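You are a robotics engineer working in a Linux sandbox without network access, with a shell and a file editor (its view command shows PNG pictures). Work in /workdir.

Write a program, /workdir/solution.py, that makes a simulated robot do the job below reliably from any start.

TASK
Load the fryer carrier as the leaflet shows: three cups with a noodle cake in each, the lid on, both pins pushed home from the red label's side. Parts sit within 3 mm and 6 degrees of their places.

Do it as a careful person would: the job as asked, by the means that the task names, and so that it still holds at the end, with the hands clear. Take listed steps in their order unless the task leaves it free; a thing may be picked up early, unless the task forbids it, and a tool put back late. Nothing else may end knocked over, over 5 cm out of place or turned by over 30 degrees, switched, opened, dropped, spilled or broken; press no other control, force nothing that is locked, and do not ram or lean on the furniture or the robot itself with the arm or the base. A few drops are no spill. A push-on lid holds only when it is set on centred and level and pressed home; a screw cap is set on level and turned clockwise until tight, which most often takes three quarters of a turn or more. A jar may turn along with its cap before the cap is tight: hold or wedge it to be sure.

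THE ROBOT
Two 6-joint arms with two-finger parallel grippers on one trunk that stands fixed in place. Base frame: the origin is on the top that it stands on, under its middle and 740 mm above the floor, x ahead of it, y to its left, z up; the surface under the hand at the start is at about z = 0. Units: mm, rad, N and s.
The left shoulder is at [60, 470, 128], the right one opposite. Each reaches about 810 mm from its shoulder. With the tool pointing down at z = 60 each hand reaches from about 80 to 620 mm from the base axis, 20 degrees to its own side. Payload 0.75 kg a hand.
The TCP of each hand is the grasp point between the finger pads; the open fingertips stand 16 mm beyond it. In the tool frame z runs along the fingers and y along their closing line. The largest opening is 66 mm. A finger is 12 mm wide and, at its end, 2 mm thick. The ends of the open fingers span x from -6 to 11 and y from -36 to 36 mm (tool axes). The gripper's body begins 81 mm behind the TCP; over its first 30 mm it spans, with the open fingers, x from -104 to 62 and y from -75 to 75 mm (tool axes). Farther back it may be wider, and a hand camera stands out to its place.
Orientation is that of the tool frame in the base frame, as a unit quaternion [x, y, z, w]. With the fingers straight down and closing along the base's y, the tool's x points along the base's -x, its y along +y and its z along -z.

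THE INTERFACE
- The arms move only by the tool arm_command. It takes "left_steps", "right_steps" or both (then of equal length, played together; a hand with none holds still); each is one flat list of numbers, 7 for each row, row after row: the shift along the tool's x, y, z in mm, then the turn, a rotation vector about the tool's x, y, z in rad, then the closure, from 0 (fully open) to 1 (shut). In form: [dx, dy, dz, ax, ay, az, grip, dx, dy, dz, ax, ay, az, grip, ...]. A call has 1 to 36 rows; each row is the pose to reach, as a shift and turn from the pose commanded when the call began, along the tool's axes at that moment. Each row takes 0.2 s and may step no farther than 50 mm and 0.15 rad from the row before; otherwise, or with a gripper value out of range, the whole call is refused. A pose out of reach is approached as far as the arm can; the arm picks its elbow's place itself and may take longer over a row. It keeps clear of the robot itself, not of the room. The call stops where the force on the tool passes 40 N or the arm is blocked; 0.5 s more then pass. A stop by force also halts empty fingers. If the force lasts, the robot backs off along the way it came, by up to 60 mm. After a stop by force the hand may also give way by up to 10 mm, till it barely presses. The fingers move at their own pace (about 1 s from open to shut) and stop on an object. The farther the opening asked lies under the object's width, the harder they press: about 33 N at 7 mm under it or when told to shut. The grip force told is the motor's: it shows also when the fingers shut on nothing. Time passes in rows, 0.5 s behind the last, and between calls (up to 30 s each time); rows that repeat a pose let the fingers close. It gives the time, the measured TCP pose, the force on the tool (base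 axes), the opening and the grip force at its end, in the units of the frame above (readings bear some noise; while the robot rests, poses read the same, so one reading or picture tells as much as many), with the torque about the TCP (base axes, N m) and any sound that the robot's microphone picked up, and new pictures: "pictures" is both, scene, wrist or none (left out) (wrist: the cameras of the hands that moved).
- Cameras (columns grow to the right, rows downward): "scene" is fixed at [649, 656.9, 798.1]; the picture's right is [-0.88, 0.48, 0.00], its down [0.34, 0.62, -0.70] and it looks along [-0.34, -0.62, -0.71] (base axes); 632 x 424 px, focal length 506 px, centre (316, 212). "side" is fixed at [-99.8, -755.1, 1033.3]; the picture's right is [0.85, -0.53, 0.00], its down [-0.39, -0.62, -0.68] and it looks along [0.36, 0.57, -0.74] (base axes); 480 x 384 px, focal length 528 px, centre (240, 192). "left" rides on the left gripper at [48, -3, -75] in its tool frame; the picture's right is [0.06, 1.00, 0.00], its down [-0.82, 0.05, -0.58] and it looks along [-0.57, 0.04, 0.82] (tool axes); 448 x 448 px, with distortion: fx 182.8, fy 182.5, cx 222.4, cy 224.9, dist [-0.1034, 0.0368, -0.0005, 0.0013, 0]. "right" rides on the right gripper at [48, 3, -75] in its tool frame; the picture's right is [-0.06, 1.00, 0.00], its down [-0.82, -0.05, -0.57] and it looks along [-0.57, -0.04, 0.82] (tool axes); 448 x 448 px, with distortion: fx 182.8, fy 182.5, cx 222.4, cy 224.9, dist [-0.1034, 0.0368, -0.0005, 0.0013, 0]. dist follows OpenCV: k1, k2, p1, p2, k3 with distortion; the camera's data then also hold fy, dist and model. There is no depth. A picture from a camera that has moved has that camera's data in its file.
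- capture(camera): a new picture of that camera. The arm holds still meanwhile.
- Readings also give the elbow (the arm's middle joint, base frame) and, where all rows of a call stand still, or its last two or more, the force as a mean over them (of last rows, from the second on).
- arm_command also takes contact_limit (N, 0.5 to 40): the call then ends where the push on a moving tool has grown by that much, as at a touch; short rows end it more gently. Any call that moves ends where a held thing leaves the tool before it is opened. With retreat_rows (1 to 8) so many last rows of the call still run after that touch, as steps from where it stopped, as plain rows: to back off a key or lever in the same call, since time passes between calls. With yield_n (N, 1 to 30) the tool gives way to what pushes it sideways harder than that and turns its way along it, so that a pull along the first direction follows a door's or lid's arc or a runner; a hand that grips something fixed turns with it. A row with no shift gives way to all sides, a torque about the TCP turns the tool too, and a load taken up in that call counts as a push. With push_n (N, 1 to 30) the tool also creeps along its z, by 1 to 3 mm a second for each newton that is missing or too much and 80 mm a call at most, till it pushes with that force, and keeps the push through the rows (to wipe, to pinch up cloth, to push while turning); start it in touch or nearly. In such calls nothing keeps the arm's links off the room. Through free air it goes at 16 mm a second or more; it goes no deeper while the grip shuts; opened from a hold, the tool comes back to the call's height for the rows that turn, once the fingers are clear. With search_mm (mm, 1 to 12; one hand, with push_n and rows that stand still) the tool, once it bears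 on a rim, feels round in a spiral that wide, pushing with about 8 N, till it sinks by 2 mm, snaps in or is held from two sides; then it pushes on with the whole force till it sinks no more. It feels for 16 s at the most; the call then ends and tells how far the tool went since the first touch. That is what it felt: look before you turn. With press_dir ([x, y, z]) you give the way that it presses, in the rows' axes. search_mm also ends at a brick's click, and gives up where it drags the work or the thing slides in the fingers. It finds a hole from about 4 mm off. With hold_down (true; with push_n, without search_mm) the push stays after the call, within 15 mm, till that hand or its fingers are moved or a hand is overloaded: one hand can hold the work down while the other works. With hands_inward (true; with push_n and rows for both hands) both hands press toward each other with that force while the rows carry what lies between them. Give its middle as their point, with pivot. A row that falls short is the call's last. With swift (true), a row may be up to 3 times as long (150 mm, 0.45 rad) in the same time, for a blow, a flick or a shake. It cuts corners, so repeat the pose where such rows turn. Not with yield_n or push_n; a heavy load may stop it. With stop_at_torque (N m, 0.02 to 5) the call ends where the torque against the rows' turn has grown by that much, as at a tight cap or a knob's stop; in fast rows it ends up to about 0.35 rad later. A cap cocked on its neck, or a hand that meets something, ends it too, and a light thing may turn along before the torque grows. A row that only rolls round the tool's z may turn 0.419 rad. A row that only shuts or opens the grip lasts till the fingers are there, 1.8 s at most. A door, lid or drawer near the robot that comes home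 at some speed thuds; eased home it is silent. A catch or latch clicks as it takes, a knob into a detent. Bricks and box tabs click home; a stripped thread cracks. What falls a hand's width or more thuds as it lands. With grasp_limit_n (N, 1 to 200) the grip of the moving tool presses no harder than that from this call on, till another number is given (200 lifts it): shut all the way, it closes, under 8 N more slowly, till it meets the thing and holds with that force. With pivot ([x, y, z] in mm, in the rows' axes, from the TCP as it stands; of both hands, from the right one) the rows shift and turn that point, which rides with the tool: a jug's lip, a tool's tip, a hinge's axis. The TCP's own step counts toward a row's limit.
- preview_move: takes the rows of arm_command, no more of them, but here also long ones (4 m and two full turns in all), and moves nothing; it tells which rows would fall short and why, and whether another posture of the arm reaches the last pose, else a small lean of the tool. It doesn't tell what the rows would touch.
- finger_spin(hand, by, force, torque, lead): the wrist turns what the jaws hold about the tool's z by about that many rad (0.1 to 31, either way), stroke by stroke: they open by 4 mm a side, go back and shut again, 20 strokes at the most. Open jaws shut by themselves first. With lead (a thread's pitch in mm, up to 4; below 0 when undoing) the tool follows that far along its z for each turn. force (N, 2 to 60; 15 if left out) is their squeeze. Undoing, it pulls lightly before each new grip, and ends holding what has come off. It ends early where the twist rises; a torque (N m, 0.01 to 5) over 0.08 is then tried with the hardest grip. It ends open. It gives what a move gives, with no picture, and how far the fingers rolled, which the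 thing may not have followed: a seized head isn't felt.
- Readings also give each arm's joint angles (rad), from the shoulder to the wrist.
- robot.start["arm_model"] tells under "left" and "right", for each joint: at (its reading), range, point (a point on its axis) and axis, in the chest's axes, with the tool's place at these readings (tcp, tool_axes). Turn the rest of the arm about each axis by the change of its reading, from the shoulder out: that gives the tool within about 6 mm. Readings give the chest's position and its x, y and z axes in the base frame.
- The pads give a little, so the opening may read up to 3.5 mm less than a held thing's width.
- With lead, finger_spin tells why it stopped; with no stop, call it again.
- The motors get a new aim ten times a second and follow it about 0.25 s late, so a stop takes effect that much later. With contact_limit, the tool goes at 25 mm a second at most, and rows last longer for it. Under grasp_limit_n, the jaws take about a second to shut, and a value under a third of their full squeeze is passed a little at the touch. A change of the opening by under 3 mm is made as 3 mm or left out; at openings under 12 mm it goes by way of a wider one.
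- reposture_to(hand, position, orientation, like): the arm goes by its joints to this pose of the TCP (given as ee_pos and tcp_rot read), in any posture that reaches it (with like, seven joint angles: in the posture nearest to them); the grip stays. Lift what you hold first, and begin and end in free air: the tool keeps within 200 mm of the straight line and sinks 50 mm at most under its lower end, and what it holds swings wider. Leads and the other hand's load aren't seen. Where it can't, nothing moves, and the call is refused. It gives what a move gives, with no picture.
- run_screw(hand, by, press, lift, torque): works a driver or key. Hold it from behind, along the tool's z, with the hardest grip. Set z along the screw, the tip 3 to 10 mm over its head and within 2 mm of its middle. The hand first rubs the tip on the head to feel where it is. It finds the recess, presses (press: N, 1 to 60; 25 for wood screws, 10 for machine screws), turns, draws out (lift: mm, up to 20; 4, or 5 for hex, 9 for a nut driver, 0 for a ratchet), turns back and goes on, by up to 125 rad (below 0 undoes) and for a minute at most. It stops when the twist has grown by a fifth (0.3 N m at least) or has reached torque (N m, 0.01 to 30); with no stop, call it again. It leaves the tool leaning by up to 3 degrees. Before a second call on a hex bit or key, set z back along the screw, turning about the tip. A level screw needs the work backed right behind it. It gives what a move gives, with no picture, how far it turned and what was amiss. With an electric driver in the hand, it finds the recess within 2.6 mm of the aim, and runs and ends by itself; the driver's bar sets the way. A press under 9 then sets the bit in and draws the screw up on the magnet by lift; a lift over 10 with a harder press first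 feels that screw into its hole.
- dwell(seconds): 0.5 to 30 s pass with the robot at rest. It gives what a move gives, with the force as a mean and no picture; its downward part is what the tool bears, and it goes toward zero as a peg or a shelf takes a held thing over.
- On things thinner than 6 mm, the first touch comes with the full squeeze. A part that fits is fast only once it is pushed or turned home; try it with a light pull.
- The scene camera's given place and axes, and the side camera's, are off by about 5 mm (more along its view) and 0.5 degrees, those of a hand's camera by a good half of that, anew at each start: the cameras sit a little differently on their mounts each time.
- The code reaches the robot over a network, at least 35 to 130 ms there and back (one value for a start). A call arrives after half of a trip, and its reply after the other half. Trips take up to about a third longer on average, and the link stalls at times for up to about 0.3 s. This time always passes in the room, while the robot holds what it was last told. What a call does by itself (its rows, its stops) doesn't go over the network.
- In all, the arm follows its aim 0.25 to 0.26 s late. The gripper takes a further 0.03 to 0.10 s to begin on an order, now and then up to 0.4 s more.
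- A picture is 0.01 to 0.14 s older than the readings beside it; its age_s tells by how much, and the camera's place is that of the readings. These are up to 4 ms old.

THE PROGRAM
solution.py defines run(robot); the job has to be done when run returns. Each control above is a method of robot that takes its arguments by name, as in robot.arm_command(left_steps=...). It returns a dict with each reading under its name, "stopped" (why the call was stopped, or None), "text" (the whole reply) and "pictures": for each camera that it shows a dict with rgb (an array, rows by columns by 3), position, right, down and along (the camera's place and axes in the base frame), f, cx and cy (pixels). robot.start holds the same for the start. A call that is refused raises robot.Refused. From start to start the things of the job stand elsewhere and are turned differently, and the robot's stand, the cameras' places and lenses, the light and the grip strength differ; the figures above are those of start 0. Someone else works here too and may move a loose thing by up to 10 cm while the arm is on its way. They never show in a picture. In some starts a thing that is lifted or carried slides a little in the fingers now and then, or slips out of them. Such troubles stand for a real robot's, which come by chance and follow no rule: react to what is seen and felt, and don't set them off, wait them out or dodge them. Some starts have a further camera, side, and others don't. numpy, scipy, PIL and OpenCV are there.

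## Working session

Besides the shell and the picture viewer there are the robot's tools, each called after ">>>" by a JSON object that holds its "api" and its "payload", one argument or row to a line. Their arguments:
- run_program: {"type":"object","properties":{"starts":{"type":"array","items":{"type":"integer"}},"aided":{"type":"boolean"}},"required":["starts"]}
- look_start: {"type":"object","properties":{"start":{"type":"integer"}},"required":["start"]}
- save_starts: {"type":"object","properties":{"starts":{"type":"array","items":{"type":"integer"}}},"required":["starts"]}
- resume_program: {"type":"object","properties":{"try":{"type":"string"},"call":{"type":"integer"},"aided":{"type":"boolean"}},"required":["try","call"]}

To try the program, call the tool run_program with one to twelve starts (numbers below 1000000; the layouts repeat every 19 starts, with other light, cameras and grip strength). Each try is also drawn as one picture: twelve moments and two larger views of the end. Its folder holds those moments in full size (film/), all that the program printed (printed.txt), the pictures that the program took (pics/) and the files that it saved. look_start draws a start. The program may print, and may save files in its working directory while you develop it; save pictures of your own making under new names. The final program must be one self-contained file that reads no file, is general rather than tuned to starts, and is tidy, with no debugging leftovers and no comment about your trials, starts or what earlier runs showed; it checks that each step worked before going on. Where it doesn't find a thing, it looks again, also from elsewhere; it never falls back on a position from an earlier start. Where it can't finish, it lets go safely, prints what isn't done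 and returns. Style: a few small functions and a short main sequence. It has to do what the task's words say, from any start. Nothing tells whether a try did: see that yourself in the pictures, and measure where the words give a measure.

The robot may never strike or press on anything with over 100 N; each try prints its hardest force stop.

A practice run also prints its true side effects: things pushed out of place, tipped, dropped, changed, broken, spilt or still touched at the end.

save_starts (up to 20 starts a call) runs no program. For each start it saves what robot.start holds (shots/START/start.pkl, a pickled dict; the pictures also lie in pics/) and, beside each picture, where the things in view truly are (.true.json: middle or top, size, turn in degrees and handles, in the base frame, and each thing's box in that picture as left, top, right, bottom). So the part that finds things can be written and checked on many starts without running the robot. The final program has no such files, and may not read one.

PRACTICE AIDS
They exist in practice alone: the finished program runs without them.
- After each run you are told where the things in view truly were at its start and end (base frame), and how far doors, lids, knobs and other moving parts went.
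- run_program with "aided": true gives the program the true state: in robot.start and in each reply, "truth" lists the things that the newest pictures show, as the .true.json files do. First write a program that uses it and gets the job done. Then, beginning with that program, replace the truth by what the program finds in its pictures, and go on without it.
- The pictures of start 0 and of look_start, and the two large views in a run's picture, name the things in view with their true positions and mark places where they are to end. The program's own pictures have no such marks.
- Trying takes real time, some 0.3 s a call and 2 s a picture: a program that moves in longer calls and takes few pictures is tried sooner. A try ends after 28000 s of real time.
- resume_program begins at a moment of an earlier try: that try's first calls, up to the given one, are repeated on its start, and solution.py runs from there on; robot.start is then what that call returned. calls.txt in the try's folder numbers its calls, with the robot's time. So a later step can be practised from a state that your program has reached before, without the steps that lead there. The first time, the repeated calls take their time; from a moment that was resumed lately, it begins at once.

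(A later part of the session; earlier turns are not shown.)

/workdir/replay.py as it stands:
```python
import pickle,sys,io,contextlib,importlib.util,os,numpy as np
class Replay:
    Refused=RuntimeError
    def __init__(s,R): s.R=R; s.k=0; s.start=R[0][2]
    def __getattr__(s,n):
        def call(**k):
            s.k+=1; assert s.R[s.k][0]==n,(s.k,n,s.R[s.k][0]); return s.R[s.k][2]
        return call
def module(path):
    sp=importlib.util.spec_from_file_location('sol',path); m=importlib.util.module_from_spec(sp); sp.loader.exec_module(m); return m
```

```bash
cd /workdir && cat build.sh dev.py sub.py; cat res.py; cat br.py; ls runs | tail -20
```

```text
#!/bin/bash
cd /workdir; cat src/p*.py "$@" > solution.py; python3 -c "import ast;ast.parse(open('solution.py').read())"
# ---- development aids
import pickle, time as _time, builtins, sys, os, inspect
REC=[]; OVER=[0]; QUIET=[False]; MOVES=[]; CAMS={}; TRUTH=[None]; CELL=[None]
LOG=open('log.txt','w'); T0=_time.process_time()
def print(*a,**k):
    if not QUIET[0]: builtins.print(*a,**k,file=LOG,flush=True)
    if a and str(a[0]).startswith(('Setback','Not done','CRASH')): builtins.print('[%d]'%(len(REC)-1),*[str(x)[:150] for x in a])
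    if a and str(a[0]).startswith('Done') and not QUIET[0]: builtins.print('   call',len(REC)-1,'cpu %.0f'%(_time.process_time()-T0),tr(),file=LOG,flush=True)
def tr(): return ' '.join('%s(%d,%d,%d|%d,%d)'%(t['name'][-4:].strip(),*t['centre'],t['yaw'],t['tilt']) for t in TRUTH[0] or [] if t['centre'][2]>24 and 'leaf' not in t['name'])
class Tap:
    def __init__(s,robot):
        s.robot=robot; s.start=robot.start; s.Refused=robot.Refused; s.n=0; s.pre=[]
        if robot.start.get('time_s',1)>0.01 and os.path.exists('/workdir/resume.txt'):
            run,n=open('/workdir/resume.txt').read().split()
            s.pre=pickle.load(open(f'/workdir/runs/{run}/rec.pkl','rb'))[:int(n)+1]; s.start=s.pre[0][2]
        if os.path.exists('/workdir/restart.txt'): s.start=pickle.load(open('/workdir/shots/%s/start.pkl'%open('/workdir/restart.txt').read().strip(),'rb'))
        REC.append(('start',{},s.start)); TRUTH[0]=s.start.get('truth')
    def __getattr__(s,name):
        f=getattr(s.robot,name)
        def call(**k):
            s.n+=1; QUIET[0]=s.n<len(s.pre)
            if QUIET[0]: assert s.pre[s.n][0]==name,('desync',s.n)
            r=s.pre[s.n][2] if QUIET[0] else f(**k); REC.append((name,k,r))
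            if r.get('truth') and r.get('pictures'): TRUTH[0]=r['truth']
            x=[l[:200] for l in r['text'].split('\n') if not l.startswith(('left_','right_','chest','time','truth','left joints','right joints','pictures','stops so far','taken'))]
            if x or r['stopped']: print('   [%d]'%s.n,x or r['stopped'])
            return r
        return call
np.set_printoptions(precision=1,suppress=True,linewidth=200)
def show(e): return '%s %s'%(np.round(e[:3],1),np.round(np.degrees(e[3:]),1))
_follow=Arm.follow
def follow_logged(self,course):
    q0,p0=self.joints,self.play.copy()
    try: _follow(self,course)
    finally: MOVES.append((len(REC)-1,self.side,q0,p0,np.array(course),self.joints,self.softness(self.joints)))
Arm.follow=follow_logged
_settle=Arm.settle
def settle_logged(self,pose,*a,**k):
    n=len(REC); r=_settle(self,pose,*a,**k); print('  settle',r,len(REC)-n,show(gap_between(self.pose(),pose))); return r
Arm.settle=settle_logged
_fing=Arm.set_fingers
def fing_logged(self,o,*a):
    _fing(self,o,*a)
    if o==0 or abs(self.gap-o)>2: print('  fingers [%d]'%(len(REC)-1),self.side,o,self.gap,self.cell.reply[self.side+'_finger_force'])
Arm.set_fingers=fing_logged
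_lower=lower
def lower(arm,pose,*a):
    n=len(REC); r=_lower(arm,pose,*a); print('  lower [%d]'%(len(REC)-1),r,len(REC)-n,show(gap_between(arm.pose(),pose)),arm.cell.reply[arm.side+'_force']); return r
_feel=feel_in
def feel_in(arm,pose):
    n=len(REC); r=_feel(arm,pose); print('  feel [%d]'%(len(REC)-1),r,len(REC)-n,show(gap_between(arm.pose(),pose)),arm.cell.reply[arm.side+'_force']); return r
_feed=feed_pin
def feed_pin(cell,arm,y,roll,lift):
    r=_feed(cell,arm,y,roll,lift); print('  feed [%d]'%(len(REC)-1),lift,'%.1f'%r); return r
_across=look_across
def look_across(cell,arm):
    p=arm.load.pose(); _across(cell,arm); q=arm.load.pose(); T=[t for t in TRUTH[0] or [] if 'pin' in t['name'] and norm(t['centre']-p[:3,3])<30]
    print('  across [%d]'%(len(REC)-1),'z,slope %.1f %.1f -> %.1f %.1f'%(carry(p,(17,0,0))[2],np.degrees(p[2,0]),carry(q,(17,0,0))[2],np.degrees(q[2,0])),[(t['centre'][2],t['tilt']) for t in T])
_chk=check_load
def check_load(cell,arm,view,*a):
    g=arm.grasped; _chk(cell,arm,view,*a); e=step_of(inv(PINCH)@arm.load.seat@inv(g)@PINCH)
    print('  load [%d]'%(len(REC)-1),arm.load.kind.name,'ref' if a else 'TURNED' if g is not arm.grasped else '',show(e))
_ys=yellow_share
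def yellow_share(view,cake,*a):
    r=_ys(view,cake,*a); print('  yellow',len(a),'%.2f'%r); return r
def entry_truth(arm,tag):
    if not (arm.load and arm.load.kind in (CAKE,CUP) and TRUTH[0]): return
    cell=arm.cell; cell.robot.capture(camera=arm.side); p=carry(arm.load.pose(),(0,0,18 if arm.load.kind is CAKE else 23)); C=cell.carrier.pose()
    near=lambda w:min([t for t in TRUTH[0] if w in t['name']],key=lambda t:norm((t['centre']-p)[:2]),default=None)
    y=min(WELLS,key=lambda y:norm((carry(C,(0,y,0))-p)[:2])); me=near('noodle' if arm.load.kind is CAKE else 'cup')
    if not me or not near('fryer') or not near('cup'): return
    well=carry(truth_pose(near('fryer'))[1],(0,y,0)); tgt=np.array(near('cup')['centre']) if arm.load.kind is CAKE else well
    ty=arm.pose()[:2,1]; ty/=norm(ty); M=np.array([[-ty[1],ty[0]],ty])
    print('  ENTRY',tag,arm.load.kind.name,arm.side,'%.2f'%np.arccos(-arm.pose()[2,2]),*['%.1f'%v for v in (*M@(p-carry(C,(0,y,0)))[:2],*M@(me['centre']-tgt)[:2],*M@(tgt-well)[:2],me['centre'][2]-p[2],me['tilt'])])
def settle_entry(self,pose,*a,**k):
    r=settle_logged(self,pose,*a,**k)
    if a[1:]==(10,): entry_truth(self,'a')
    return r
Arm.settle=settle_entry
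_oc=off_centre
def off_centre(cell,view,cup):
    r=_oc(cell,view,cup); p=carry(cup.pose(),(0,0,23))
    T=[min([t for t in TRUTH[0] or [] if x in t['name']],key=lambda t:norm(t['centre']-p),default={'centre':p})['centre'] for x in ('noodle','cup')]
    print('  OFF [%d]'%(len(REC)-1),'%.1f'%norm(r),(cup.pose()[:3,:3]@r)[:2],np.subtract(*T)[:2]); return r
_pe=pin_effort
def pin_effort(cell,posts,shift):
    r=_pe(cell,posts,shift); print('  pin_effort',shift,'%.1f'%r); return r
_pick=pick
def pick(cell,plan):
    g=plan.thing.pose()@plan.grip
    print('PICK [%d]'%(len(REC)-1),plan.thing.kind.name,plan.way.arm.side,'cost %.1f'%plan.cost,g[:3,3],'pitch %.2f'%np.arccos(-g[2,2]),plan.way.arm.solve(g)); return _pick(cell,plan)
_capture=Cell.capture
def capture_logged(self,c):
    v=_capture(self,c); v.call=len(REC)-1; return v
Cell.capture=capture_logged
_fit=View.fit
def fit_logged(self,outline_at,layer,guess,cov):
    f=_fit(self,outline_at,layer,guess,cov)
    fr=sys._getframe(1); th=fr.f_locals.get('thing'); name=th.kind.name if th else '-'
    cam=self.camera(); OVER[0]+=1; call=getattr(self,'call',0); CAMS[call]=cam
    print('  fit %d [%d] %s %s %.2f len %d moved %s at %s'%(OVER[0],call,fr.f_code.co_name[:4],name,f.score,f.length,show(gap_between(cam@f.pose,cam@guess)),np.round((cam@f.pose)[:3,3],1)))
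    if QUIET[0]: return f
    im=cv2.resize(self.picture['rgb'],None,fx=2,fy=2,interpolation=cv2.INTER_CUBIC)
    o=outline_at(f.pose); X=carry(f.pose,o[:,:3])
    for u in self.project(X[self.shows(X)]): cv2.circle(im,tuple(int(v) for v in np.round(u*2+.5)),1,(255,0,255),-1)
    cv2.putText(im,'%d %s %.2f'%(OVER[0],name,f.score),(5,25),0,.8,(255,255,0),2)
    os.makedirs('ov',exist_ok=True); cv2.imwrite('ov/%03d.jpg'%OVER[0],im[:700,:,::-1] if self.arm else im[:,:,::-1],[1,80])
    return f
View.fit=fit_logged
def truth_pose(t):
    n=t['name']; c=np.array(t['centre']); a=np.radians(t['yaw'])
    if 'fryer' in n: return CARRIER,flat(c[0],c[1],0,a+np.pi/2)@flat(-74.5,0)
    if 'cup' in n: return CUP,flat(c[0],c[1],c[2]-23)
    if 'noodle' in n: return CAKE,flat(c[0],c[1],c[2]-18)
    if 'lid' in n: return LID,flat(c[0],c[1],c[2]-15.5,a+np.pi/2)
    if 'pin' in n: return PIN,flat(c[0],c[1],c[2],a+np.pi/2)@flat(-17,0)
    if 'dish' in n: return DISH,flat(c[0],c[1],0,a+np.pi/2)
    if 'leaflet' in n: return LEAFLET,flat(c[0],c[1],0,a+np.pi/2)
    return None,None
if os.path.exists('/workdir/stub_identify'):
    def identify(cell,views,kinds=None):
        T=[t for v in views for t in REC[v.call][2].get('truth',[])]
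        for t in T[::-1]:
            k,p=truth_pose(t)
            free=[x for x in cell.things if x.kind is k and not x.found]
            if k in kinds and free and p[2,3]<12 and all(norm((o.pose()-p)[:2,3])>20 for o in cell.known(k)): free[0].put(p,4,3)
_confirm=confirm
def confirm(cell,views,thing,pose):
    q=QUIET[0]; QUIET[0]=q or thing.dropped
    r=_confirm(cell,views,thing,pose); QUIET[0]=q; T=[truth_pose(t) for v in views for t in REC[v.call][2].get('truth',[])] if len(REC)>1 else []
    e=min([(norm((thing.pose()-p)[:2,3]),np.degrees(yaw_of(thing.pose()@inv(p)))) for k,p in T if k is thing.kind],default=(-1,0))
    print('CONFIRM [%d]'%(len(REC)-1),thing.kind.name,thing.found,'sure' if r else '',pose[:2,3],thing.pose()[:2,3],'%.0f'%np.degrees(yaw_of(thing.pose())),'err %.1f %.0f'%e if thing.found else '','tilt %.1f'%thing.tilt); return r
_lo=looks_open
def looks_open(*a):
    r=_lo(*a); r and print('  open',a[2]>0,'%.1f'%r); return r
def tip(arm,tag):
    if arm.load and arm.load.kind is PIN and arm.cell.other(arm).bracing:
        P=inv(arm.cell.carrier.pose())@arm.load.pose(); t=carry(P,(PIN_TIP,0,0)); t=t-(-8,np.sign(t[1])*112,HOLE)
        if abs(t[2])<11: print('  TIP [%d]'%(len(REC)-1),tag,t,np.degrees(P[1:3,0]),arm.cell.carrier.pose()[:3,:3].T@arm.cell.reply[arm.side+'_force'])
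def follow_tip(self,c): follow_logged(self,c); tip(self,sys._getframe(2).f_code.co_name[:6])
Arm.follow=follow_tip
_run=run
if os.path.exists('/workdir/restart.txt'):
    _ready=get_ready
    def get_ready(cell): cell.reply=cell.robot.dwell(seconds=.5); _ready(cell)
_cell=Cell.__init__
def cell_init(self,r): _cell(self,r); CELL[0]=self
Cell.__init__=cell_init
def run(robot):
    try: _run(Tap(robot))
    except Exception:
        import traceback; print('CRASH',traceback.format_exc().strip().split('\n')[-1]); print(traceback.format_exc())
    finally:
        import resource; print('rss',resource.getrusage(0).ru_maxrss//1024)
        pickle.dump(REC,open('rec.pkl','wb')); pickle.dump((MOVES,CAMS,CELL[0].belief.state),open('moves.pkl','wb'))
if os.path.exists('/workdir/survey_only'):
    def _run(robot):
        cell=Cell(robot)
        for arm in cell.arms: find_fingers(cell, arm, View(robot.start["pictures"][arm.side], arm))
        get_ready(cell)
def sub(path,*pairs):
    s=open(path).read()
    for a,b in pairs:
        assert a in s,(path,a)
        s=s.replace(a,b)
    open(path,'w').write(s)
def between(path,a,b,new):
    s=open(path).read(); i=s.index(a); j=s.index(b,i) if b else len(s)
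    open(path,'w').write(s[:i]+new+s[j:])
import sys,glob,pickle,os,re,numpy as np
# final state from the truth in an aided run's record
for d in sorted(glob.glob('/workdir/runs/'+sys.argv[1])):
    L=open(d+'/log.txt').read(); R=pickle.load(open(d+'/rec.pkl','rb'))
    T=[r[2]['truth'] for r in R if r[2].get('truth') and r[2].get('pictures')]
    o=[]
    if T:
        T=T[-1]; c=[t for t in T if 'fryer' in t['name']]
        if c:
            c=c[0]; a=np.radians(c['yaw']+90); M=np.array([[np.cos(a),np.sin(a)],[-np.sin(a),np.cos(a)]])
            for t in T:
                p=M@(np.array(t['centre'][:2])-c['centre'][:2])+(74.5,0)
                if t is not c and 'leaf' not in t['name'] and t['centre'][2]>24: o.append('%s(%.0f,%.0f,%.0f|%.0f)'%(t['name'][-4:].strip(),*p,t['centre'][2],t['tilt']))
    print(os.path.basename(d),len(R),'cpu',re.findall(r'cpu (\d+)',L)[-1:], 'DONE' if 'Done: pin 2' in L else 'FAIL',' '.join(o))
import sys,glob,pickle,os,re,numpy as np
for d in sorted(glob.glob('/workdir/runs/'+sys.argv[1])):
    if not os.path.exists(d+'/rec.pkl'): continue
    L=open(d+'/log.txt').read(); R=pickle.load(open(d+'/rec.pkl','rb'))
    feeds=[(int(a),b,c) for a,b,c in re.findall(r'feed \[(\d+)\] (\S+) (\S+)',L)]
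    H=[i for i,r in enumerate(R) if r[1].get('hold_down')]
    def car(i,step=1):
        while 0<=i<len(R):
            c=[t for t in R[i][2].get('truth') or [] if 'fryer' in t['name']]
            if c and R[i][2].get('pictures'): return c[0]
            i+=step
    for k,i in enumerate(H):
        c=car(i); side='left' if 'left_steps' in R[i][1] else 'right'
        if not c: continue
        a=np.radians(c['yaw']+90); M=np.array([[np.cos(a),np.sin(a)],[-np.sin(a),np.cos(a)]])
        p=M@(np.array(R[i][2][side+'_ee_pos'][:2])-c['centre'][:2])+(74.5,0)
        f=[x for x in feeds if i<x[0]<(H[k+1] if k+1<len(H) else 1e9)]
        if not f: continue
        o='right' if side=='left' else 'left'
        q=M@(np.array(R[f[0][0]-1][2][o+'_ee_pos'][:2])-c['centre'][:2])+(74.5,0)
        e=car(f[0][0])
        print(os.path.basename(d),side,'brace y %.0f post %.0f dist %.0f'%(p[1],q[1],abs(p[1]-np.sign(q[1])*112)),'turn %.0f'%(e['yaw']-c['yaw']),'shift %.0f'%np.linalg.norm(np.subtract(e['centre'],c['centre'])),[x[1:] for x in f])
048_start139
048_start149
049_start149
050_start132
051_start136
051_start137
051_start138
051_start140
051_start141
051_start142
051_start143
051_start144
052_start145
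052_start146
052_start147
052_start148
052_start150
052_start151
052_start154
052_start158
```

```bash
cd /workdir && cat mock.py; cat lg.sh; cat rq.py
```

```text
# smoke test: ideal arms, vision stubbed; optional random setbacks.  mock.py FAULTRATE STARTS...
import sys,time,os,copy; os.environ['OMP_NUM_THREADS']=os.environ['OPENBLAS_NUM_THREADS']='1'
from replay import *; from tools import *; from numpy.linalg import inv,norm
os.makedirs('/tmp/m%d'%os.getpid(),exist_ok=True); os.chdir('/tmp/m%d'%os.getpid()); m=module('/workdir/solution.py')
rate=float(sys.argv[1]); rng=np.random.default_rng(int(time.time()))
class Robot:
    Refused=RuntimeError
    def __init__(s,n): s.start=load(n); s.r=dict(s.start); s.n=0
    def capture(s,camera): s.n+=1; return {'pictures':{camera:s.start['pictures'][camera]},'text':'','stopped':None}
    def dwell(s,seconds): return s.r
    def arm_command(s,**k):
        s.n+=1; cell=m.CELL[0]; r=dict(s.r); r['text']=''; r['stopped']=None; r['pictures']={}
        for arm in cell.arms:
            rows=k.get(arm.side+'_steps')
            if rows is None: continue
            rows=np.reshape(rows,(-1,7)); assert len(rows)<=36
            d=np.diff(np.vstack([np.zeros(7),rows]),axis=0); assert norm(d[:,:3],axis=1).max()<=50 and norm(d[:,3:6],axis=1).max()<=.15
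            q=arm.joints.copy(); p0=arm.chain(q)[0]
            for row in rows:
                for _ in range(4):
                    p,J,_=arm.chain(q); q=q+np.linalg.solve(J,m.gap_between(p0@m.twist(row[:6]),p))
            full=np.zeros(7); full[m.JOINTS]=q; r[arm.side+'_joint angles']=list(full)
            gap=66*(1-rows[-1,6]); tip=m.carry(arm.tool(q),(0,0,10))
            if gap<5:
                if r[arm.side+'_finger_gap']<64 and r.get(arm.side+'shut'): gap=r[arm.side+'_finger_gap']
                elif k.get('grasp_limit_n')!=10:
                    t=min([t for t in cell.known() if t.kind in m.GRASPS],key=lambda t:norm(m.carry(t.pose(),(0,0,m.GRASPS[t.kind].height))-tip))
                    gap=39.9 if t.kind is m.PIN and t.holder is cell.carrier and r[arm.side+'_finger_gap']>50 else m.GRASPS[t.kind].least+6
            r[arm.side+'shut']=rows[-1,6]>.95; r[arm.side+'_finger_gap']=gap
        if rng.random()<rate/4: r['stopped']='stopped (mock)'
        s.r=r; return r
def fit(self,outline_at,layer,guess,cov):
    outline_at(guess); f=m.Fit(guess); f.length=200; f.score=np.float64(.7 if rng.random()>rate else .2); return f
m.View.fit=fit
m.Arm.softness=lambda s,j:np.array([np.zeros(6),np.full(6,1e-6)])
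m.yellow_share=lambda v,c,*a:0 if a and a[1]>20 and rng.random()>5*rate else 1
col=m.View.colour; m.View.colour=lambda s,n:np.ones(s.size[::-1])
for n in map(int,sys.argv[2:]):
    T=[m.truth_pose(t) for t in truth(n)]; where={}
    if os.environ.get('MOVE'):
        class Rb: start=load(n)
        c=m.Cell(Rb)
        for k,p in T:
            f=[x for x in c.things if x.kind is k and not x.found]
            if f: f[0].put(m.flat(*p[:2,3],0,m.yaw_of(p)),1,1)
        i=[k for k,_ in T].index(m.CARRIER)
        for _ in range(200):
            a,d=rng.uniform(0,6.28),rng.uniform(50,95); p=m.flat(d*np.cos(a),d*np.sin(a))@T[i][1]
            if c.room_for(m.CARRIER,p,[c.carrier])>8: T[i]=(m.CARRIER,p); print('carrier',p[:2,3],'%.0f'%np.degrees(m.yaw_of(p)),'room %.0f'%c.room_for(m.CARRIER,p,[c.carrier])); break
    def identify(cell,views,kinds):
        for th in cell.things:
            if th.kind in kinds and not th.found:
                free=[p for k,p in T if k is th.kind and all(norm((o.pose()-p)[:2,3])>20 for o in cell.known(k))]
                if free: th.put(m.flat(*free[0][:2,3],0,m.yaw_of(free[0])),2,1)
    m.identify=identify; m.REC.clear(); r=Robot(n); t0=time.time(); m.LOG.seek(0); m.LOG.truncate()
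    m.run(r); L=open('log.txt').read()
    print(n,'calls',r.n,'%.0fs'%(time.time()-t0),'DONE' if 'Done: pin 2' in L else 'FAIL',L[L.index('Traceback'):][-900:] if 'Traceback' in L else '',flush=True)
#!/bin/bash
# lg.sh RUN FROM TO : log lines between two call numbers
awk -v a=$2 -v b=$3 '{ if (match($0,/\[[0-9]+\]/)) c=substr($0,RSTART+1,RLENGTH-2)+0; if (c>=a && c<=b) print }' runs/$1/log.txt | cut -c1-${4:-200}
# replay a run offline up to a call with all fits logged: rq.py RUN UPTO  -> /tmp/rq_RUN
import sys,os,re; os.environ['OMP_NUM_THREADS']=os.environ['OPENBLAS_NUM_THREADS']='1'
from replay import *; from rv import rec
name=sys.argv[1]
s=open(f'/workdir/runs/{name}/solution.py').read().replace("pickle.dump(REC,","(REC,").replace("QUIET[0]=q or thing.dropped","QUIET[0]=q")
s=s.replace("    im=cv2.resize(self.picture['rgb'],","    im=cv2.resize(self.picture['rgb'] if layer=='plain' else np.uint8(self.picture['rgb']*.5+127*self.colour(layer)[...,None]*(1,1,0)),")
d='/tmp/rq_'+name; os.makedirs(d,exist_ok=True); os.chdir(d); open('s.py','w').write(s)
with contextlib.redirect_stdout(io.StringIO()): module('s.py').run(Replay(rec(name)[:int(sys.argv[2])+1]))
```

```bash
cd /workdir && cp -r src src_bak5 && for d in runs/04[5-9]_* runs/05*_*; do grep -E "across|feed \[" $d/log.txt | sed "s/^/$(basename $d) /" | awk '{ if ($2=="across") printf "%s", $0; else print "  =>", $4, $5 }'; done | cut -c1-130
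```

```text
048_start129   across [473] z,slope 68.8 -0.1 -> 68.0 -1.3 [(68.0, 1)]  => 0 19.9
048_start129   across [536] z,slope 65.4 -0.4 -> 66.6 -3.4 [(66.0, 2)]  => 0 0.9
048_start129   across [549] z,slope 68.5 3.1 -> 68.7 0.6 [(68.0, 2)]  => 2 22.7
048_start131   across [408] z,slope 66.5 0.0 -> 67.5 0.7 [(66.0, 0)]  => 0 22.1
048_start131   across [478] z,slope 65.8 -1.0 -> 65.5 -1.0 [(67.0, 1)]  => 0 1.4
048_start131   across [496] z,slope 68.2 -0.3 -> 68.2 -0.3 [(71.0, 1)]  => 2 1.3
048_start131   across [516] z,slope 67.8 0.7 -> 67.7 0.6 [(71.0, 2)]  => -2 23.5
048_start132   across [303] z,slope 67.4 -0.2 -> 65.5 -1.5 [(67.0, 0)]  => 0 0.4
048_start132   across [317] z,slope 70.5 1.1 -> 69.3 0.6 [(70.0, 1)]  => 2 0.8
048_start132   across [329] z,slope 68.4 0.2 -> 68.1 1.3 [(69.0, 0)]  => -2 0.5
048_start132   across [343] z,slope 65.5 -1.5 -> 65.1 -0.5 [(65.0, 1)]  => 4 2.1
048_start132   across [367] z,slope 73.3 -0.3 -> 71.4 -10.1 [(73.0, 1)]  => -4 12.1
048_start133   across [348] z,slope 67.9 0.4 -> 66.0 -4.0 [(66.0, 4)]  => 0 23.5
048_start133   across [423] z,slope 67.0 0.3 -> 67.0 0.3 [(65.0, 5)]  => 0 -0.4
048_start133   across [434] z,slope 66.8 -0.3 -> 66.8 -0.3 [(65.0, 5)]  => 2 -0.1
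048_start133   across [446] z,slope 69.4 0.3 -> 67.4 -2.3 [(68.0, 5)]  => -2 -0.6
048_start133   across [457] z,slope 67.3 2.6 -> 67.3 2.6 [(66.0, 2)]  => 4 23.6
048_start134   across [324] z,slope 67.4 -0.5 -> 68.7 -0.2 [(68.0, 1)]  => 0 23.9
048_start134   across [401] z,slope 67.3 0.0 -> 66.5 -3.6 [(66.0, 3)]  => 0 22.2
048_start135   across [417] z,slope 67.2 -0.1 -> 67.2 -0.1 [(68.0, 1)]  => 0 23.5
048_start135   across [509] z,slope 66.2 -0.5 -> 66.2 -0.5 [(66.0, 0)]  => 0 23.0
048_start139   across [368] z,slope 65.3 -0.2 -> 65.3 -0.2 [(65.0, 1)]  => 0 0.3
048_start139   across [383] z,slope 68.7 0.3 -> 68.7 0.3 [(68.0, 0)]  => 2 21.2
048_start139   across [453] z,slope 67.4 0.3 -> 67.2 1.1 [(67.0, 1)]  => 0 20.8
048_start149   across [464] z,slope 66.6 -0.2 -> 66.7 -0.2 [(65.0, 0)]  => 0 21.7
049_start149   across [480] z,slope 65.7 -0.1 -> 65.6 -0.1 [(65.0, 0)]  => 0 23.2
049_start149   across [562] z,slope 66.8 0.4 -> 66.8 0.4 [(66.0, 136)]  => 0 0.3
049_start149   across [573] z,slope 68.3 0.1 -> 68.3 0.1 [(68.0, 136)]  => 2 20.6
050_start132   across [496] z,slope 67.2 -0.3 -> 66.8 -1.7 [(67.0, 1)]  => 0 22.6
050_start132   across [571] z,slope 67.5 -0.3 -> 68.1 -0.9 [(68.0, 1)]  => 0 23.3
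051_start136   across [276] z,slope 67.5 0.3 -> 66.1 -0.7 [(67.0, 0)]  => 0 19.4
051_start136   across [350] z,slope 64.2 -0.5 -> 64.2 -0.5 [(67.0, 1)]  => 0 -0.6
051_start136   across [363] z,slope 67.4 0.3 -> 67.4 0.3 [(70.0, 2)]  => 2 -0.2
051_start136   across [380] z,slope 70.8 -0.0 -> 70.8 -0.0 [(71.0, 1)]  => -2 13.0
051_start136   across [412] z,slope 63.5 -0.2 -> 63.5 -0.2 [(65.0, 1)]  => 4 0.0
051_start136   across [423] z,slope 71.4 -0.1 -> 71.4 -0.1 [(73.0, 2)]  => -4 19.2
051_start137   across [323] z,slope 66.0 -0.3 -> 64.3 -0.5 [(65.0, 1)]  => 0 18.5
051_start137   across [400] z,slope 66.4 0.0 -> 66.4 0.0 [(65.0, 2)]  => 0 1.0
051_start137   across [411] z,slope 66.6 0.2 -> 66.6 0.2 [(65.0, 2)]  => 2 21.2
051_start138   across [355] z,slope 66.3 -0.4 -> 67.4 1.5 [(66.0, 0)]  => 0 19.1
051_start138   across [444] z,slope 65.9 -0.2 -> 65.7 2.1 [(65.0, 0)]  => 0 23.8
051_start140   across [342] z,slope 66.3 -0.2 -> 65.2 0.4 [(65.0, 1)]  => 0 22.4
051_start140   across [408] z,slope 67.6 -0.3 -> 68.5 1.2 [(67.0, 0)]  => 0 0.6
051_start140   across [419] z,slope 66.6 -1.0 -> 66.0 -1.3 [(66.0, 2)]  => 2 21.5
051_start141   across [304] z,slope 66.2 -0.6 -> 66.3 -0.4 [(66.0, 1)]  => 0 22.0
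051_start141   across [397] z,slope 66.8 -0.4 -> 68.1 -1.4 [(66.0, 1)]  => 0 26.3
051_start142   across [392] z,slope 66.7 0.4 -> 68.1 0.3 [(66.0, 1)]  => 0 22.0
051_start142   across [486] z,slope 65.8 0.1 -> 67.3 0.7 [(65.0, 0)]  => 0 21.3
051_start143   across [319] z,slope 66.1 -0.1 -> 66.0 -0.4 [(65.0, 0)]  => 0 23.3
051_start143   across [391] z,slope 67.1 -0.1 -> 66.4 -0.2 [(66.0, 0)]  => 0 19.5
051_start144   across [403] z,slope 66.9 0.5 -> 66.4 -0.9 [(66.0, 1)]  => 0 22.1
051_start144   across [499] z,slope 68.8 -0.2 -> 68.8 -0.2 [(67.0, 6)]  => 0 0.3
051_start144   across [513] z,slope 65.2 -0.3 -> 65.2 -0.3 [(64.0, 6)]  => 2 -0.0
051_start144   across [530] z,slope 68.5 0.0 -> 68.5 0.0 [(67.0, 6)]  => -2 -0.1
051_start144   across [548] z,slope 64.7 -0.3 -> 64.7 -0.3 [(63.0, 7)]  => 4 11.8
051_start144   across [578] z,slope 71.9 0.1 -> 71.9 0.1 [(70.0, 7)]  => -4 -0.3
051_start144   across [640] z,slope 68.0 0.6 -> 68.0 0.6 [(67.0, 3)]  => 0 -0.3
051_start144   across [652] z,slope 67.6 0.3 -> 67.6 0.3 [(66.0, 3)]  => 2 22.2
052_start145   across [334] z,slope 65.9 -0.5 -> 67.0 -0.4 [(66.0, 0)]  => 0 24.7
052_start146   across [366] z,slope 67.4 0.4 -> 67.4 -1.2 [(67.0, 2)]  => 0 20.6
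052_start146   across [444] z,slope 67.9 0.3 -> 67.9 0.3 [(67.0, 2)]  => 0 23.7
052_start147   across [398] z,slope 67.6 0.0 -> 67.0 -0.2 [(67.0, 0)]  => 0 23.9
052_start147   across [477] z,slope 67.6 -0.4 -> 69.8 2.8 [(67.0, 1)]  => 0 -0.4
052_start147   across [504] z,slope 64.5 -2.2 -> 67.7 1.8 [(64.0, 2)]  => 2 -0.3
052_start147   across [529] z,slope 64.7 -2.6 -> 69.2 2.6 [(65.0, 1)]  => -2 0.7
052_start147   across [551] z,slope 60.5 -5.3 -> 65.9 0.8 [(62.0, 2)]  => 4 12.0
052_start147   across [586] z,slope 64.5 -2.0 -> 64.5 -2.0 [(66.0, 2)]  => 1 0.9
052_start147   across [613] z,slope 67.2 1.3 -> 67.2 1.3 [(69.0, 7)]  => -4 11.9
052_start147   across [638] z,slope 64.3 0.2 -> 64.3 0.2 [(66.0, 3)]052_start147   across [707] z,slope 66.9 -0.2 -> 68.3 -2.2 [(6
052_start150   across [476] z,slope 66.8 0.1 -> 68.0 1.2 [(66.0, 0)]  => 0 22.9
052_start150   across [569] z,slope 65.1 -1.1 -> 67.1 0.2 [(66.0, 1)]  => 0 18.8
052_start151   across [337] z,slope 65.8 -0.2 -> 64.2 -6.1 [(64.0, 6)]  => 0 18.7
052_start151   across [424] z,slope 66.2 -0.4 -> 67.4 0.8 [(67.0, 1)]  => 0 21.2
052_start154   across [362] z,slope 68.3 0.2 -> 68.3 0.2 [(69.0, 1)]  => 0 19.4
052_start154   across [468] z,slope 67.4 -0.4 -> 67.3 -0.4 [(67.0, 1)]  => 0 26.6
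052_start158   across [345] z,slope 66.0 0.1 -> 66.0 0.1 [(66.0, 1)]  => 0 20.9
052_start158   across [417] z,slope 67.1 -0.1 -> 66.6 -1.0 [(67.0, 1)]  => 0 21.4
```

```bash
cd /workdir && python3 br.py '05[12]_*'; ./lg.sh 052_start147 551 640 170 | grep -E "TIP|feed|obse" | head -90
```

```text
051_start136 left brace y -20 post -113 dist 92 turn 0 shift 0 [('0', '19.4')]
051_start136 right brace y 17 post 111 dist 95 turn 0 shift 0 [('0', '-0.6'), ('2', '-0.2'), ('-2', '13.0'), ('4', '0.0'), ('-4', '19.2')]
051_start137 left brace y -20 post -113 dist 92 turn 0 shift 0 [('0', '18.5')]
051_start137 right brace y -12 post 116 dist 124 turn -1 shift 2 [('0', '1.0'), ('2', '21.2')]
051_start138 left brace y -18 post -112 dist 94 turn 0 shift 0 [('0', '19.1')]
051_start138 right brace y 14 post 111 dist 98 turn 0 shift 0 [('0', '23.8')]
051_start140 left brace y -17 post -111 dist 95 turn 0 shift 0 [('0', '22.4')]
051_start140 right brace y 19 post 117 dist 93 turn 0 shift 1 [('0', '0.6'), ('2', '21.5')]
051_start141 left brace y -16 post -121 dist 96 turn 0 shift 0 [('0', '22.0')]
051_start141 right brace y 17 post 112 dist 95 turn 0 shift 0 [('0', '26.3')]
051_start142 left brace y -16 post -111 dist 96 turn 0 shift 1 [('0', '22.0')]
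051_start142 right brace y -11 post 116 dist 123 turn 0 shift 1 [('0', '21.3')]
051_start143 left brace y -19 post -107 dist 93 turn 0 shift 1 [('0', '23.3')]
051_start143 right brace y 23 post 115 dist 89 turn 0 shift 0 [('0', '19.5')]
051_start144 left brace y -12 post -109 dist 100 turn 0 shift 0 [('0', '22.1')]
051_start144 right brace y 23 post 101 dist 89 turn 0 shift 1 [('0', '0.3'), ('2', '-0.0'), ('-2', '-0.1'), ('4', '11.8'), ('-4', '-0.3')]
051_start144 right brace y -6 post 103 dist 118 turn -1 shift 2 [('0', '-0.3'), ('2', '22.2')]
052_start145 left brace y -21 post -107 dist 91 turn 0 shift 0 [('0', '24.7')]
052_start146 left brace y -20 post -125 dist 92 turn 0 shift 0 [('0', '20.6')]
052_start146 right brace y -20 post 110 dist 132 turn 0 shift 0 [('0', '23.7')]
052_start147 left brace y -17 post -115 dist 95 turn 0 shift 0 [('0', '23.9')]
052_start147 right brace y 16 post 117 dist 96 turn -1 shift 2 [('0', '-0.4'), ('2', '-0.3'), ('-2', '0.7'), ('4', '12.0'), ('1', '0.9'), ('-4', '11.9')]
052_start147 right brace y 18 post 118 dist 94 turn -2 shift 4 [('0', '26.9')]
052_start150 left brace y -20 post -110 dist 92 turn 0 shift 1 [('0', '22.9')]
052_start150 right brace y 16 post 113 dist 96 turn 0 shift 0 [('0', '18.8')]
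052_start151 left brace y -15 post -124 dist 97 turn 0 shift 0 [('0', '18.7')]
052_start151 right brace y 16 post 120 dist 96 turn 0 shift 0 [('0', '21.2')]
052_start154 right brace y 8 post -109 dist 120 turn 1 shift 1 [('0', '19.4')]
052_start154 left brace y 15 post 108 dist 97 turn 0 shift 0 [('0', '26.6')]
052_start158 left brace y -84 post -107 dist 28 turn 0 shift 0 [('0', '20.9')]
052_start158 left brace y 9 post 119 dist 103 turn 0 shift 0 [('0', '21.4')]
  fit 264 [551] obse carrier 0.66 len 235 moved [-0.6 -0.6  0.1] [-0.1 -0.2  0.3] at [323.1  70.5   0.1]
  TIP [552] settle [-2.1 -0.9  4. ] [-0.2  3.7] [ 8.4 -9.4 -2. ]
  TIP [553] touch_ [ 1.6 -1.2  6.5] [0.  4.3] [-7.6  8.  -2.8]
  TIP [554] settle [-2.6  0.9  3.1] [0.2 3.6] [ 6.3 -6.2 -1.5]
  TIP [555] settle [-3.4  1.1  3.3] [-0.   3.2] [ 0.6  0.5 -6.7]
  TIP [556] settle [-3.2 -0.3  3.7] [-0.1  3.7] [ 3.2 -3.9 -4.6]
  TIP [557] touch_ [ 1.3 -1.1  5.7] [0.  3.9] [-7.3  8.1  0.9]
  TIP [558] settle [-2.7  0.7  3. ] [-0.1  3.5] [ 6.5 -6.4 -1. ]
  TIP [559] settle [-2.9  0.6  3.1] [0.  3.7] [ 3.4 -2.6 -4.7]
  TIP [560] settle [-3.4 -0.2  2.8] [0.1 3.3] [ 0.2 -1.3 -5.6]
  TIP [561] settle [-1.5 -0.6  4.2] [-0.1  3.7] [ 0.5  0.  -8.4]
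  TIP [562] settle [-3.   1.2  3.4] [0.1 3.7] [ 8.3 -9.5 -2.6]
  TIP [563] settle [-3.1 -0.3  4.2] [0.1 3.7] [-3.1  3.3 -4. ]
  TIP [564] touch_ [1.2 0.3 5.1] [0.3 4. ] [-7.5  7.2  0. ]
  TIP [565] feed_p [ 2.5 -1.4  4.9] [-0.1  3.8] [-10.7   8.2  -0.8]
  TIP [566] feed_p [ 4.  -0.5  3.1] [-0.5  3.3] [-13.6   8.3   0.6]
  fit 268 [567] obse carrier 0.75 len 408 moved [ 0.4  0.3 -0.2] [-0.  -0.  -0.1] at [324.1  71.4  -0.2]
  TIP [568] feed_p [ 4.8  0.4 -6.1] [ 0.6 -2.8] [-13.7   7.6   1.9]
  TIP [569] feed_p [ 7.5 -0.4 -5.2] [ 0.7 -2.5] [-9.3  3.3 -2.4]
  fit 271 [570] obse carrier 0.76 len 445 moved [ 0.1 -0.8  0.3] [-0.1 -0.  -0.1] at [323.9  70.4   0.3]
  TIP [571] feed_p [10.6  0.1 -5.3] [ 0.4 -2.5] [-14.5   8.   -2. ]
  TIP [572] feed_p [10.3  0.4 -5.5] [ 0.3 -2.7] [-16.3   8.1  -0.1]
  fit 274 [573] obse carrier 0.72 len 484 moved [-0.3  0.2  0. ] [ 0.1  0.  -0.1] at [323.5  71.3   0. ]
  TIP [574] feed_p [13.5  0.5 -4.9] [ 1.  -2.6] [-18.4   8.5   2.4]
  TIP [575] feed_p [15.2  0.3 -4.3] [ 1.1 -2.6] [-18.1   7.7   3.3]
  fit 277 [576] obse carrier 0.75 len 416 moved [ 2.9 -0.6  0.6] [-0.  -0.  -1.1] at [326.7  70.5   0.6]
  TIP [577] feed_p [14.7  0.9 -5. ] [ 0.8 -2.4] [-20.9  11.7   1.9]
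  TIP [578] feed_p [16.8  0.6 -3.9] [ 0.4 -2.3] [-21.7   9.3   1.4]
  fit 280 [579] obse carrier 0.75 len 410 moved [3.3 0.1 0.4] [-0.  -0.  -1.4] at [330.   70.7   0.4]
  TIP [580] feed_p [14.4  0.3 -4.1] [ 0.9 -2.4] [-21.3  10.5   2.4]
  TIP [581] feed_p [17.7  0.4 -4.1] [ 0.4 -2.5] [-21.9   9.6   6.1]
  fit 283 [582] obse carrier 0.77 len 430 moved [ 3.2 -0.2 -0.2] [-0.  -0.1 -1.6] at [333.2  70.5  -0.2]
  feed [582] 4 12.0
  TIP [583] settle [-5.5  5.4 -7.3] [ 2.2 -1.7] [10.9 -8.5 -2.1]
  TIP [584] settle [-15.3   0.   -4.3] [ 2.2 -2.2] [ 7.3 -6.7 -4.7]
  fit 286 [585] obse carrier 0.75 len 343 moved [1.  0.2 0.1] [-0.1 -0.  -0. ] at [334.1  70.8   0.1]
  fit 287 [586] obse carrier 0.71 len 183 moved [ 0.5 -0.4 -0.3] [-0.   0.1 -0.2] at [334.   70.3  -0.3]
  TIP [587] settle [-1.9 -1.1  2.1] [0. 1.] [ 0.2 -1.8 -6.3]
  TIP [588] settle [-1.7  0.4  1.9] [-0.1  1.3] [ 3.3 -3.  -0.9]
  TIP [589] settle [-2.7  0.1  1.3] [0.  0.9] [ 1.3 -2.2  1.9]
  TIP [590] touch_ [-0.7 -0.2  2.1] [0. 1.] [-8.   6.7 -1.4]
  TIP [591] settle [-1.8 -0.3  0.4] [0.1 0.8] [ 6.2 -5.3  0.1]
  TIP [592] settle [-2.3  0.2  0.6] [-0.5  1.1] [ 9.1 -6.9 -2.6]
  TIP [593] touch_ [-0.2 -1.1  0.6] [0.2 0.9] [-9.8  8.5 -1. ]
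  TIP [594] settle [-2.   1.1  0.1] [0.  0.8] [11.2 -8.4 -1.9]
  TIP [595] settle [-3.2  1.1 -0.6] [-0.1  0.7] [ 0.5  0.6 -6.5]
  TIP [596] settle [-2.9 -0.8  1.6] [-0.2  1. ] [ 0.9 -1.3 -6.4]
  TIP [597] settle [-1.9 -0.9  1.8] [0.  1.2] [-1.7  2.1 -3.3]
  TIP [598] settle [-1.6  0.8  1.9] [0.1 0.8] [-6.7  6.4 -2.3]
  TIP [599] settle [-2.7  0.5  1.6] [0.1 1. ] [ 1.6 -1.   4. ]
  TIP [600] touch_ [0.6 0.2 1.3] [0.2 0.9] [-8.8  7.8  0.3]
  TIP [601] feed_p [ 0.8 -1.5  1.1] [-0.2  0.6] [-14.2   9.1  -0.9]
  TIP [602] feed_p [ 0.3 -1.6 -0.6] [-0.3  0.3] [-16.1   6.7   1.6]
  fit 291 [603] obse carrier 0.76 len 405 moved [ 0.2  0.2 -0.4] [-0.  -0.   0.2] at [333.6  70.7  -0.4]
  TIP [604] feed_p [ 1.1 -0.9  0.1] [0.9 0.4] [-11.7   1.3  -8.8]
  TIP [605] feed_p [ 2.2 -0.8  0.4] [0.7 0.7] [-10.1  -2.1  -6.2]
  fit 294 [606] obse carrier 0.76 len 392 moved [ 1.  -0.3 -0.1] [ 0.  -0.  -0.4] at [334.5  70.3  -0.1]
  TIP [607] feed_p [6.2 0.3 1.2] [0.9 1.3] [-18.5   5.6   0.4]
  TIP [608] feed_p [10.3  1.7  0.6] [1.2 1. ] [-18.    5.7   0. ]
  fit 297 [609] obse carrier 0.77 len 390 moved [ 5.3 -0.3  0. ] [ 0.  -0.  -2.2] at [339.1  70.2   0. ]
  feed [609] 1 0.9
  TIP [610] settle [-2.2  7.3 -0.9] [4.1 1.4] [10.8 -7.6 -1.4]
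  TIP [611] settle [-8.4  1.9  0.4] [2.9 1.3] [ 9.4 -7.7 -2.5]
  fit 300 [612] obse carrier 0.76 len 389 moved [0.9 0.6 0.1] [ 0. -0.  0.] at [340.   70.8   0.1]
  TIP [614] settle [-3.6 -1.8 -2.3] [-0.   0.1] [-9.2  5.7 -1.9]
  TIP [615] settle [-1.9 -0.2 -4.1] [-0.1  0.1] [-8.2  6.2 -1.9]
  TIP [616] touch_ [ 0.4  0.2 -3.4] [-0.  -0.3] [-10.7   7.   -2.4]
  TIP [617] feed_p [ 2.1  0.1 -4.1] [-0.1 -0.1] [-8.8  5.4  0.9]
  TIP [618] feed_p [ 2.4 -0.1 -5. ] [-0.1 -0.1] [-14.5   6.6   0.1]
  fit 303 [619] obse carrier 0.77 len 448 moved [-0.9 -0.  -0.1] [-0.   0.  -0.1] at [338.5  70.5  -0.1]
  TIP [620] feed_p [ 5.7 -0.3 -4.1] [0.2 0.1] [-15.2   7.3  -2.4]
  TIP [621] feed_p [ 7.  -0.1 -4.7] [-0.1 -0.1] [-15.7   6.6  -2.6]
  fit 306 [622] obse carrier 0.77 len 497 moved [-0.7 -0.1 -0.2] [ 0.  0. -0.] at [338.4  70.4  -0.2]
  TIP [623] feed_p [10.1  0.3 -5. ] [ 0.4 -0.5] [-17.5   8.8  -2.6]
  TIP [624] feed_p [10.6 -0.1 -4.4] [ 0.4 -0.4] [-17.1   7.7   0.6]
  fit 309 [625] obse carrier 0.76 len 528 moved [-0.1 -0.4  0.3] [-0.  -0.  -0.3] at [338.8  70.    0.3]
  TIP [626] feed_p [13.4  0.2 -4.7] [ 0.3 -0.2] [-20.3   8.    1. ]
  TIP [627] feed_p [16.5  0.2 -3.4] [0.4 0.1] [-17.6   8.1   2.5]
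  fit 312 [628] obse carrier 0.76 len 452 moved [ 3.2 -0.6  0.2] [-0.  -0.1 -1.5] at [342.1  69.7   0.2]
  TIP [629] feed_p [13.3 -0.  -3.8] [ 0.6 -0. ] [-22.8   7.4   0.1]
  TIP [630] feed_p [15.7 -0.6 -3.2] [-0.1  0.1] [-22.1   7.5   1.7]
  fit 315 [631] obse carrier 0.77 len 458 moved [ 2.4 -0.8 -0.3] [-0.  -0.1 -1.2] at [344.5  69.   -0.3]
  TIP [632] feed_p [14.6 -0.5 -2.4] [ 0.3 -0.2] [-21.1   6.8   3.3]
  TIP [633] feed_p [17.8 -0.3 -2.6] [ 0.1 -0. ] [-20.5   7.4   6.6]
  fit 318 [634] obse carrier 0.77 len 436 moved [ 3.3 -1.  -0.2] [-0.1 -0.  -1.4] at [347.7  68.   -0.2]
  feed [634] -4 11.9
  TIP [635] settle [-6.7  4.7 -5.2] [2.  1.1] [11.8 -7.1 -3.7]
  TIP [636] settle [-15.5   0.9  -3.4] [1.8 0.1] [10.9 -7.5 -3.8]
  fit 321 [637] obse carrier 0.76 len 344 moved [-0.3  0.5 -0.3] [-0.2  0.  -0. ] at [347.3  68.6  -0.3]
  TIP [639] settle [-3.3 -1.   7.3] [-0.2  5.5] [11.  -6.7 -2.6]
```

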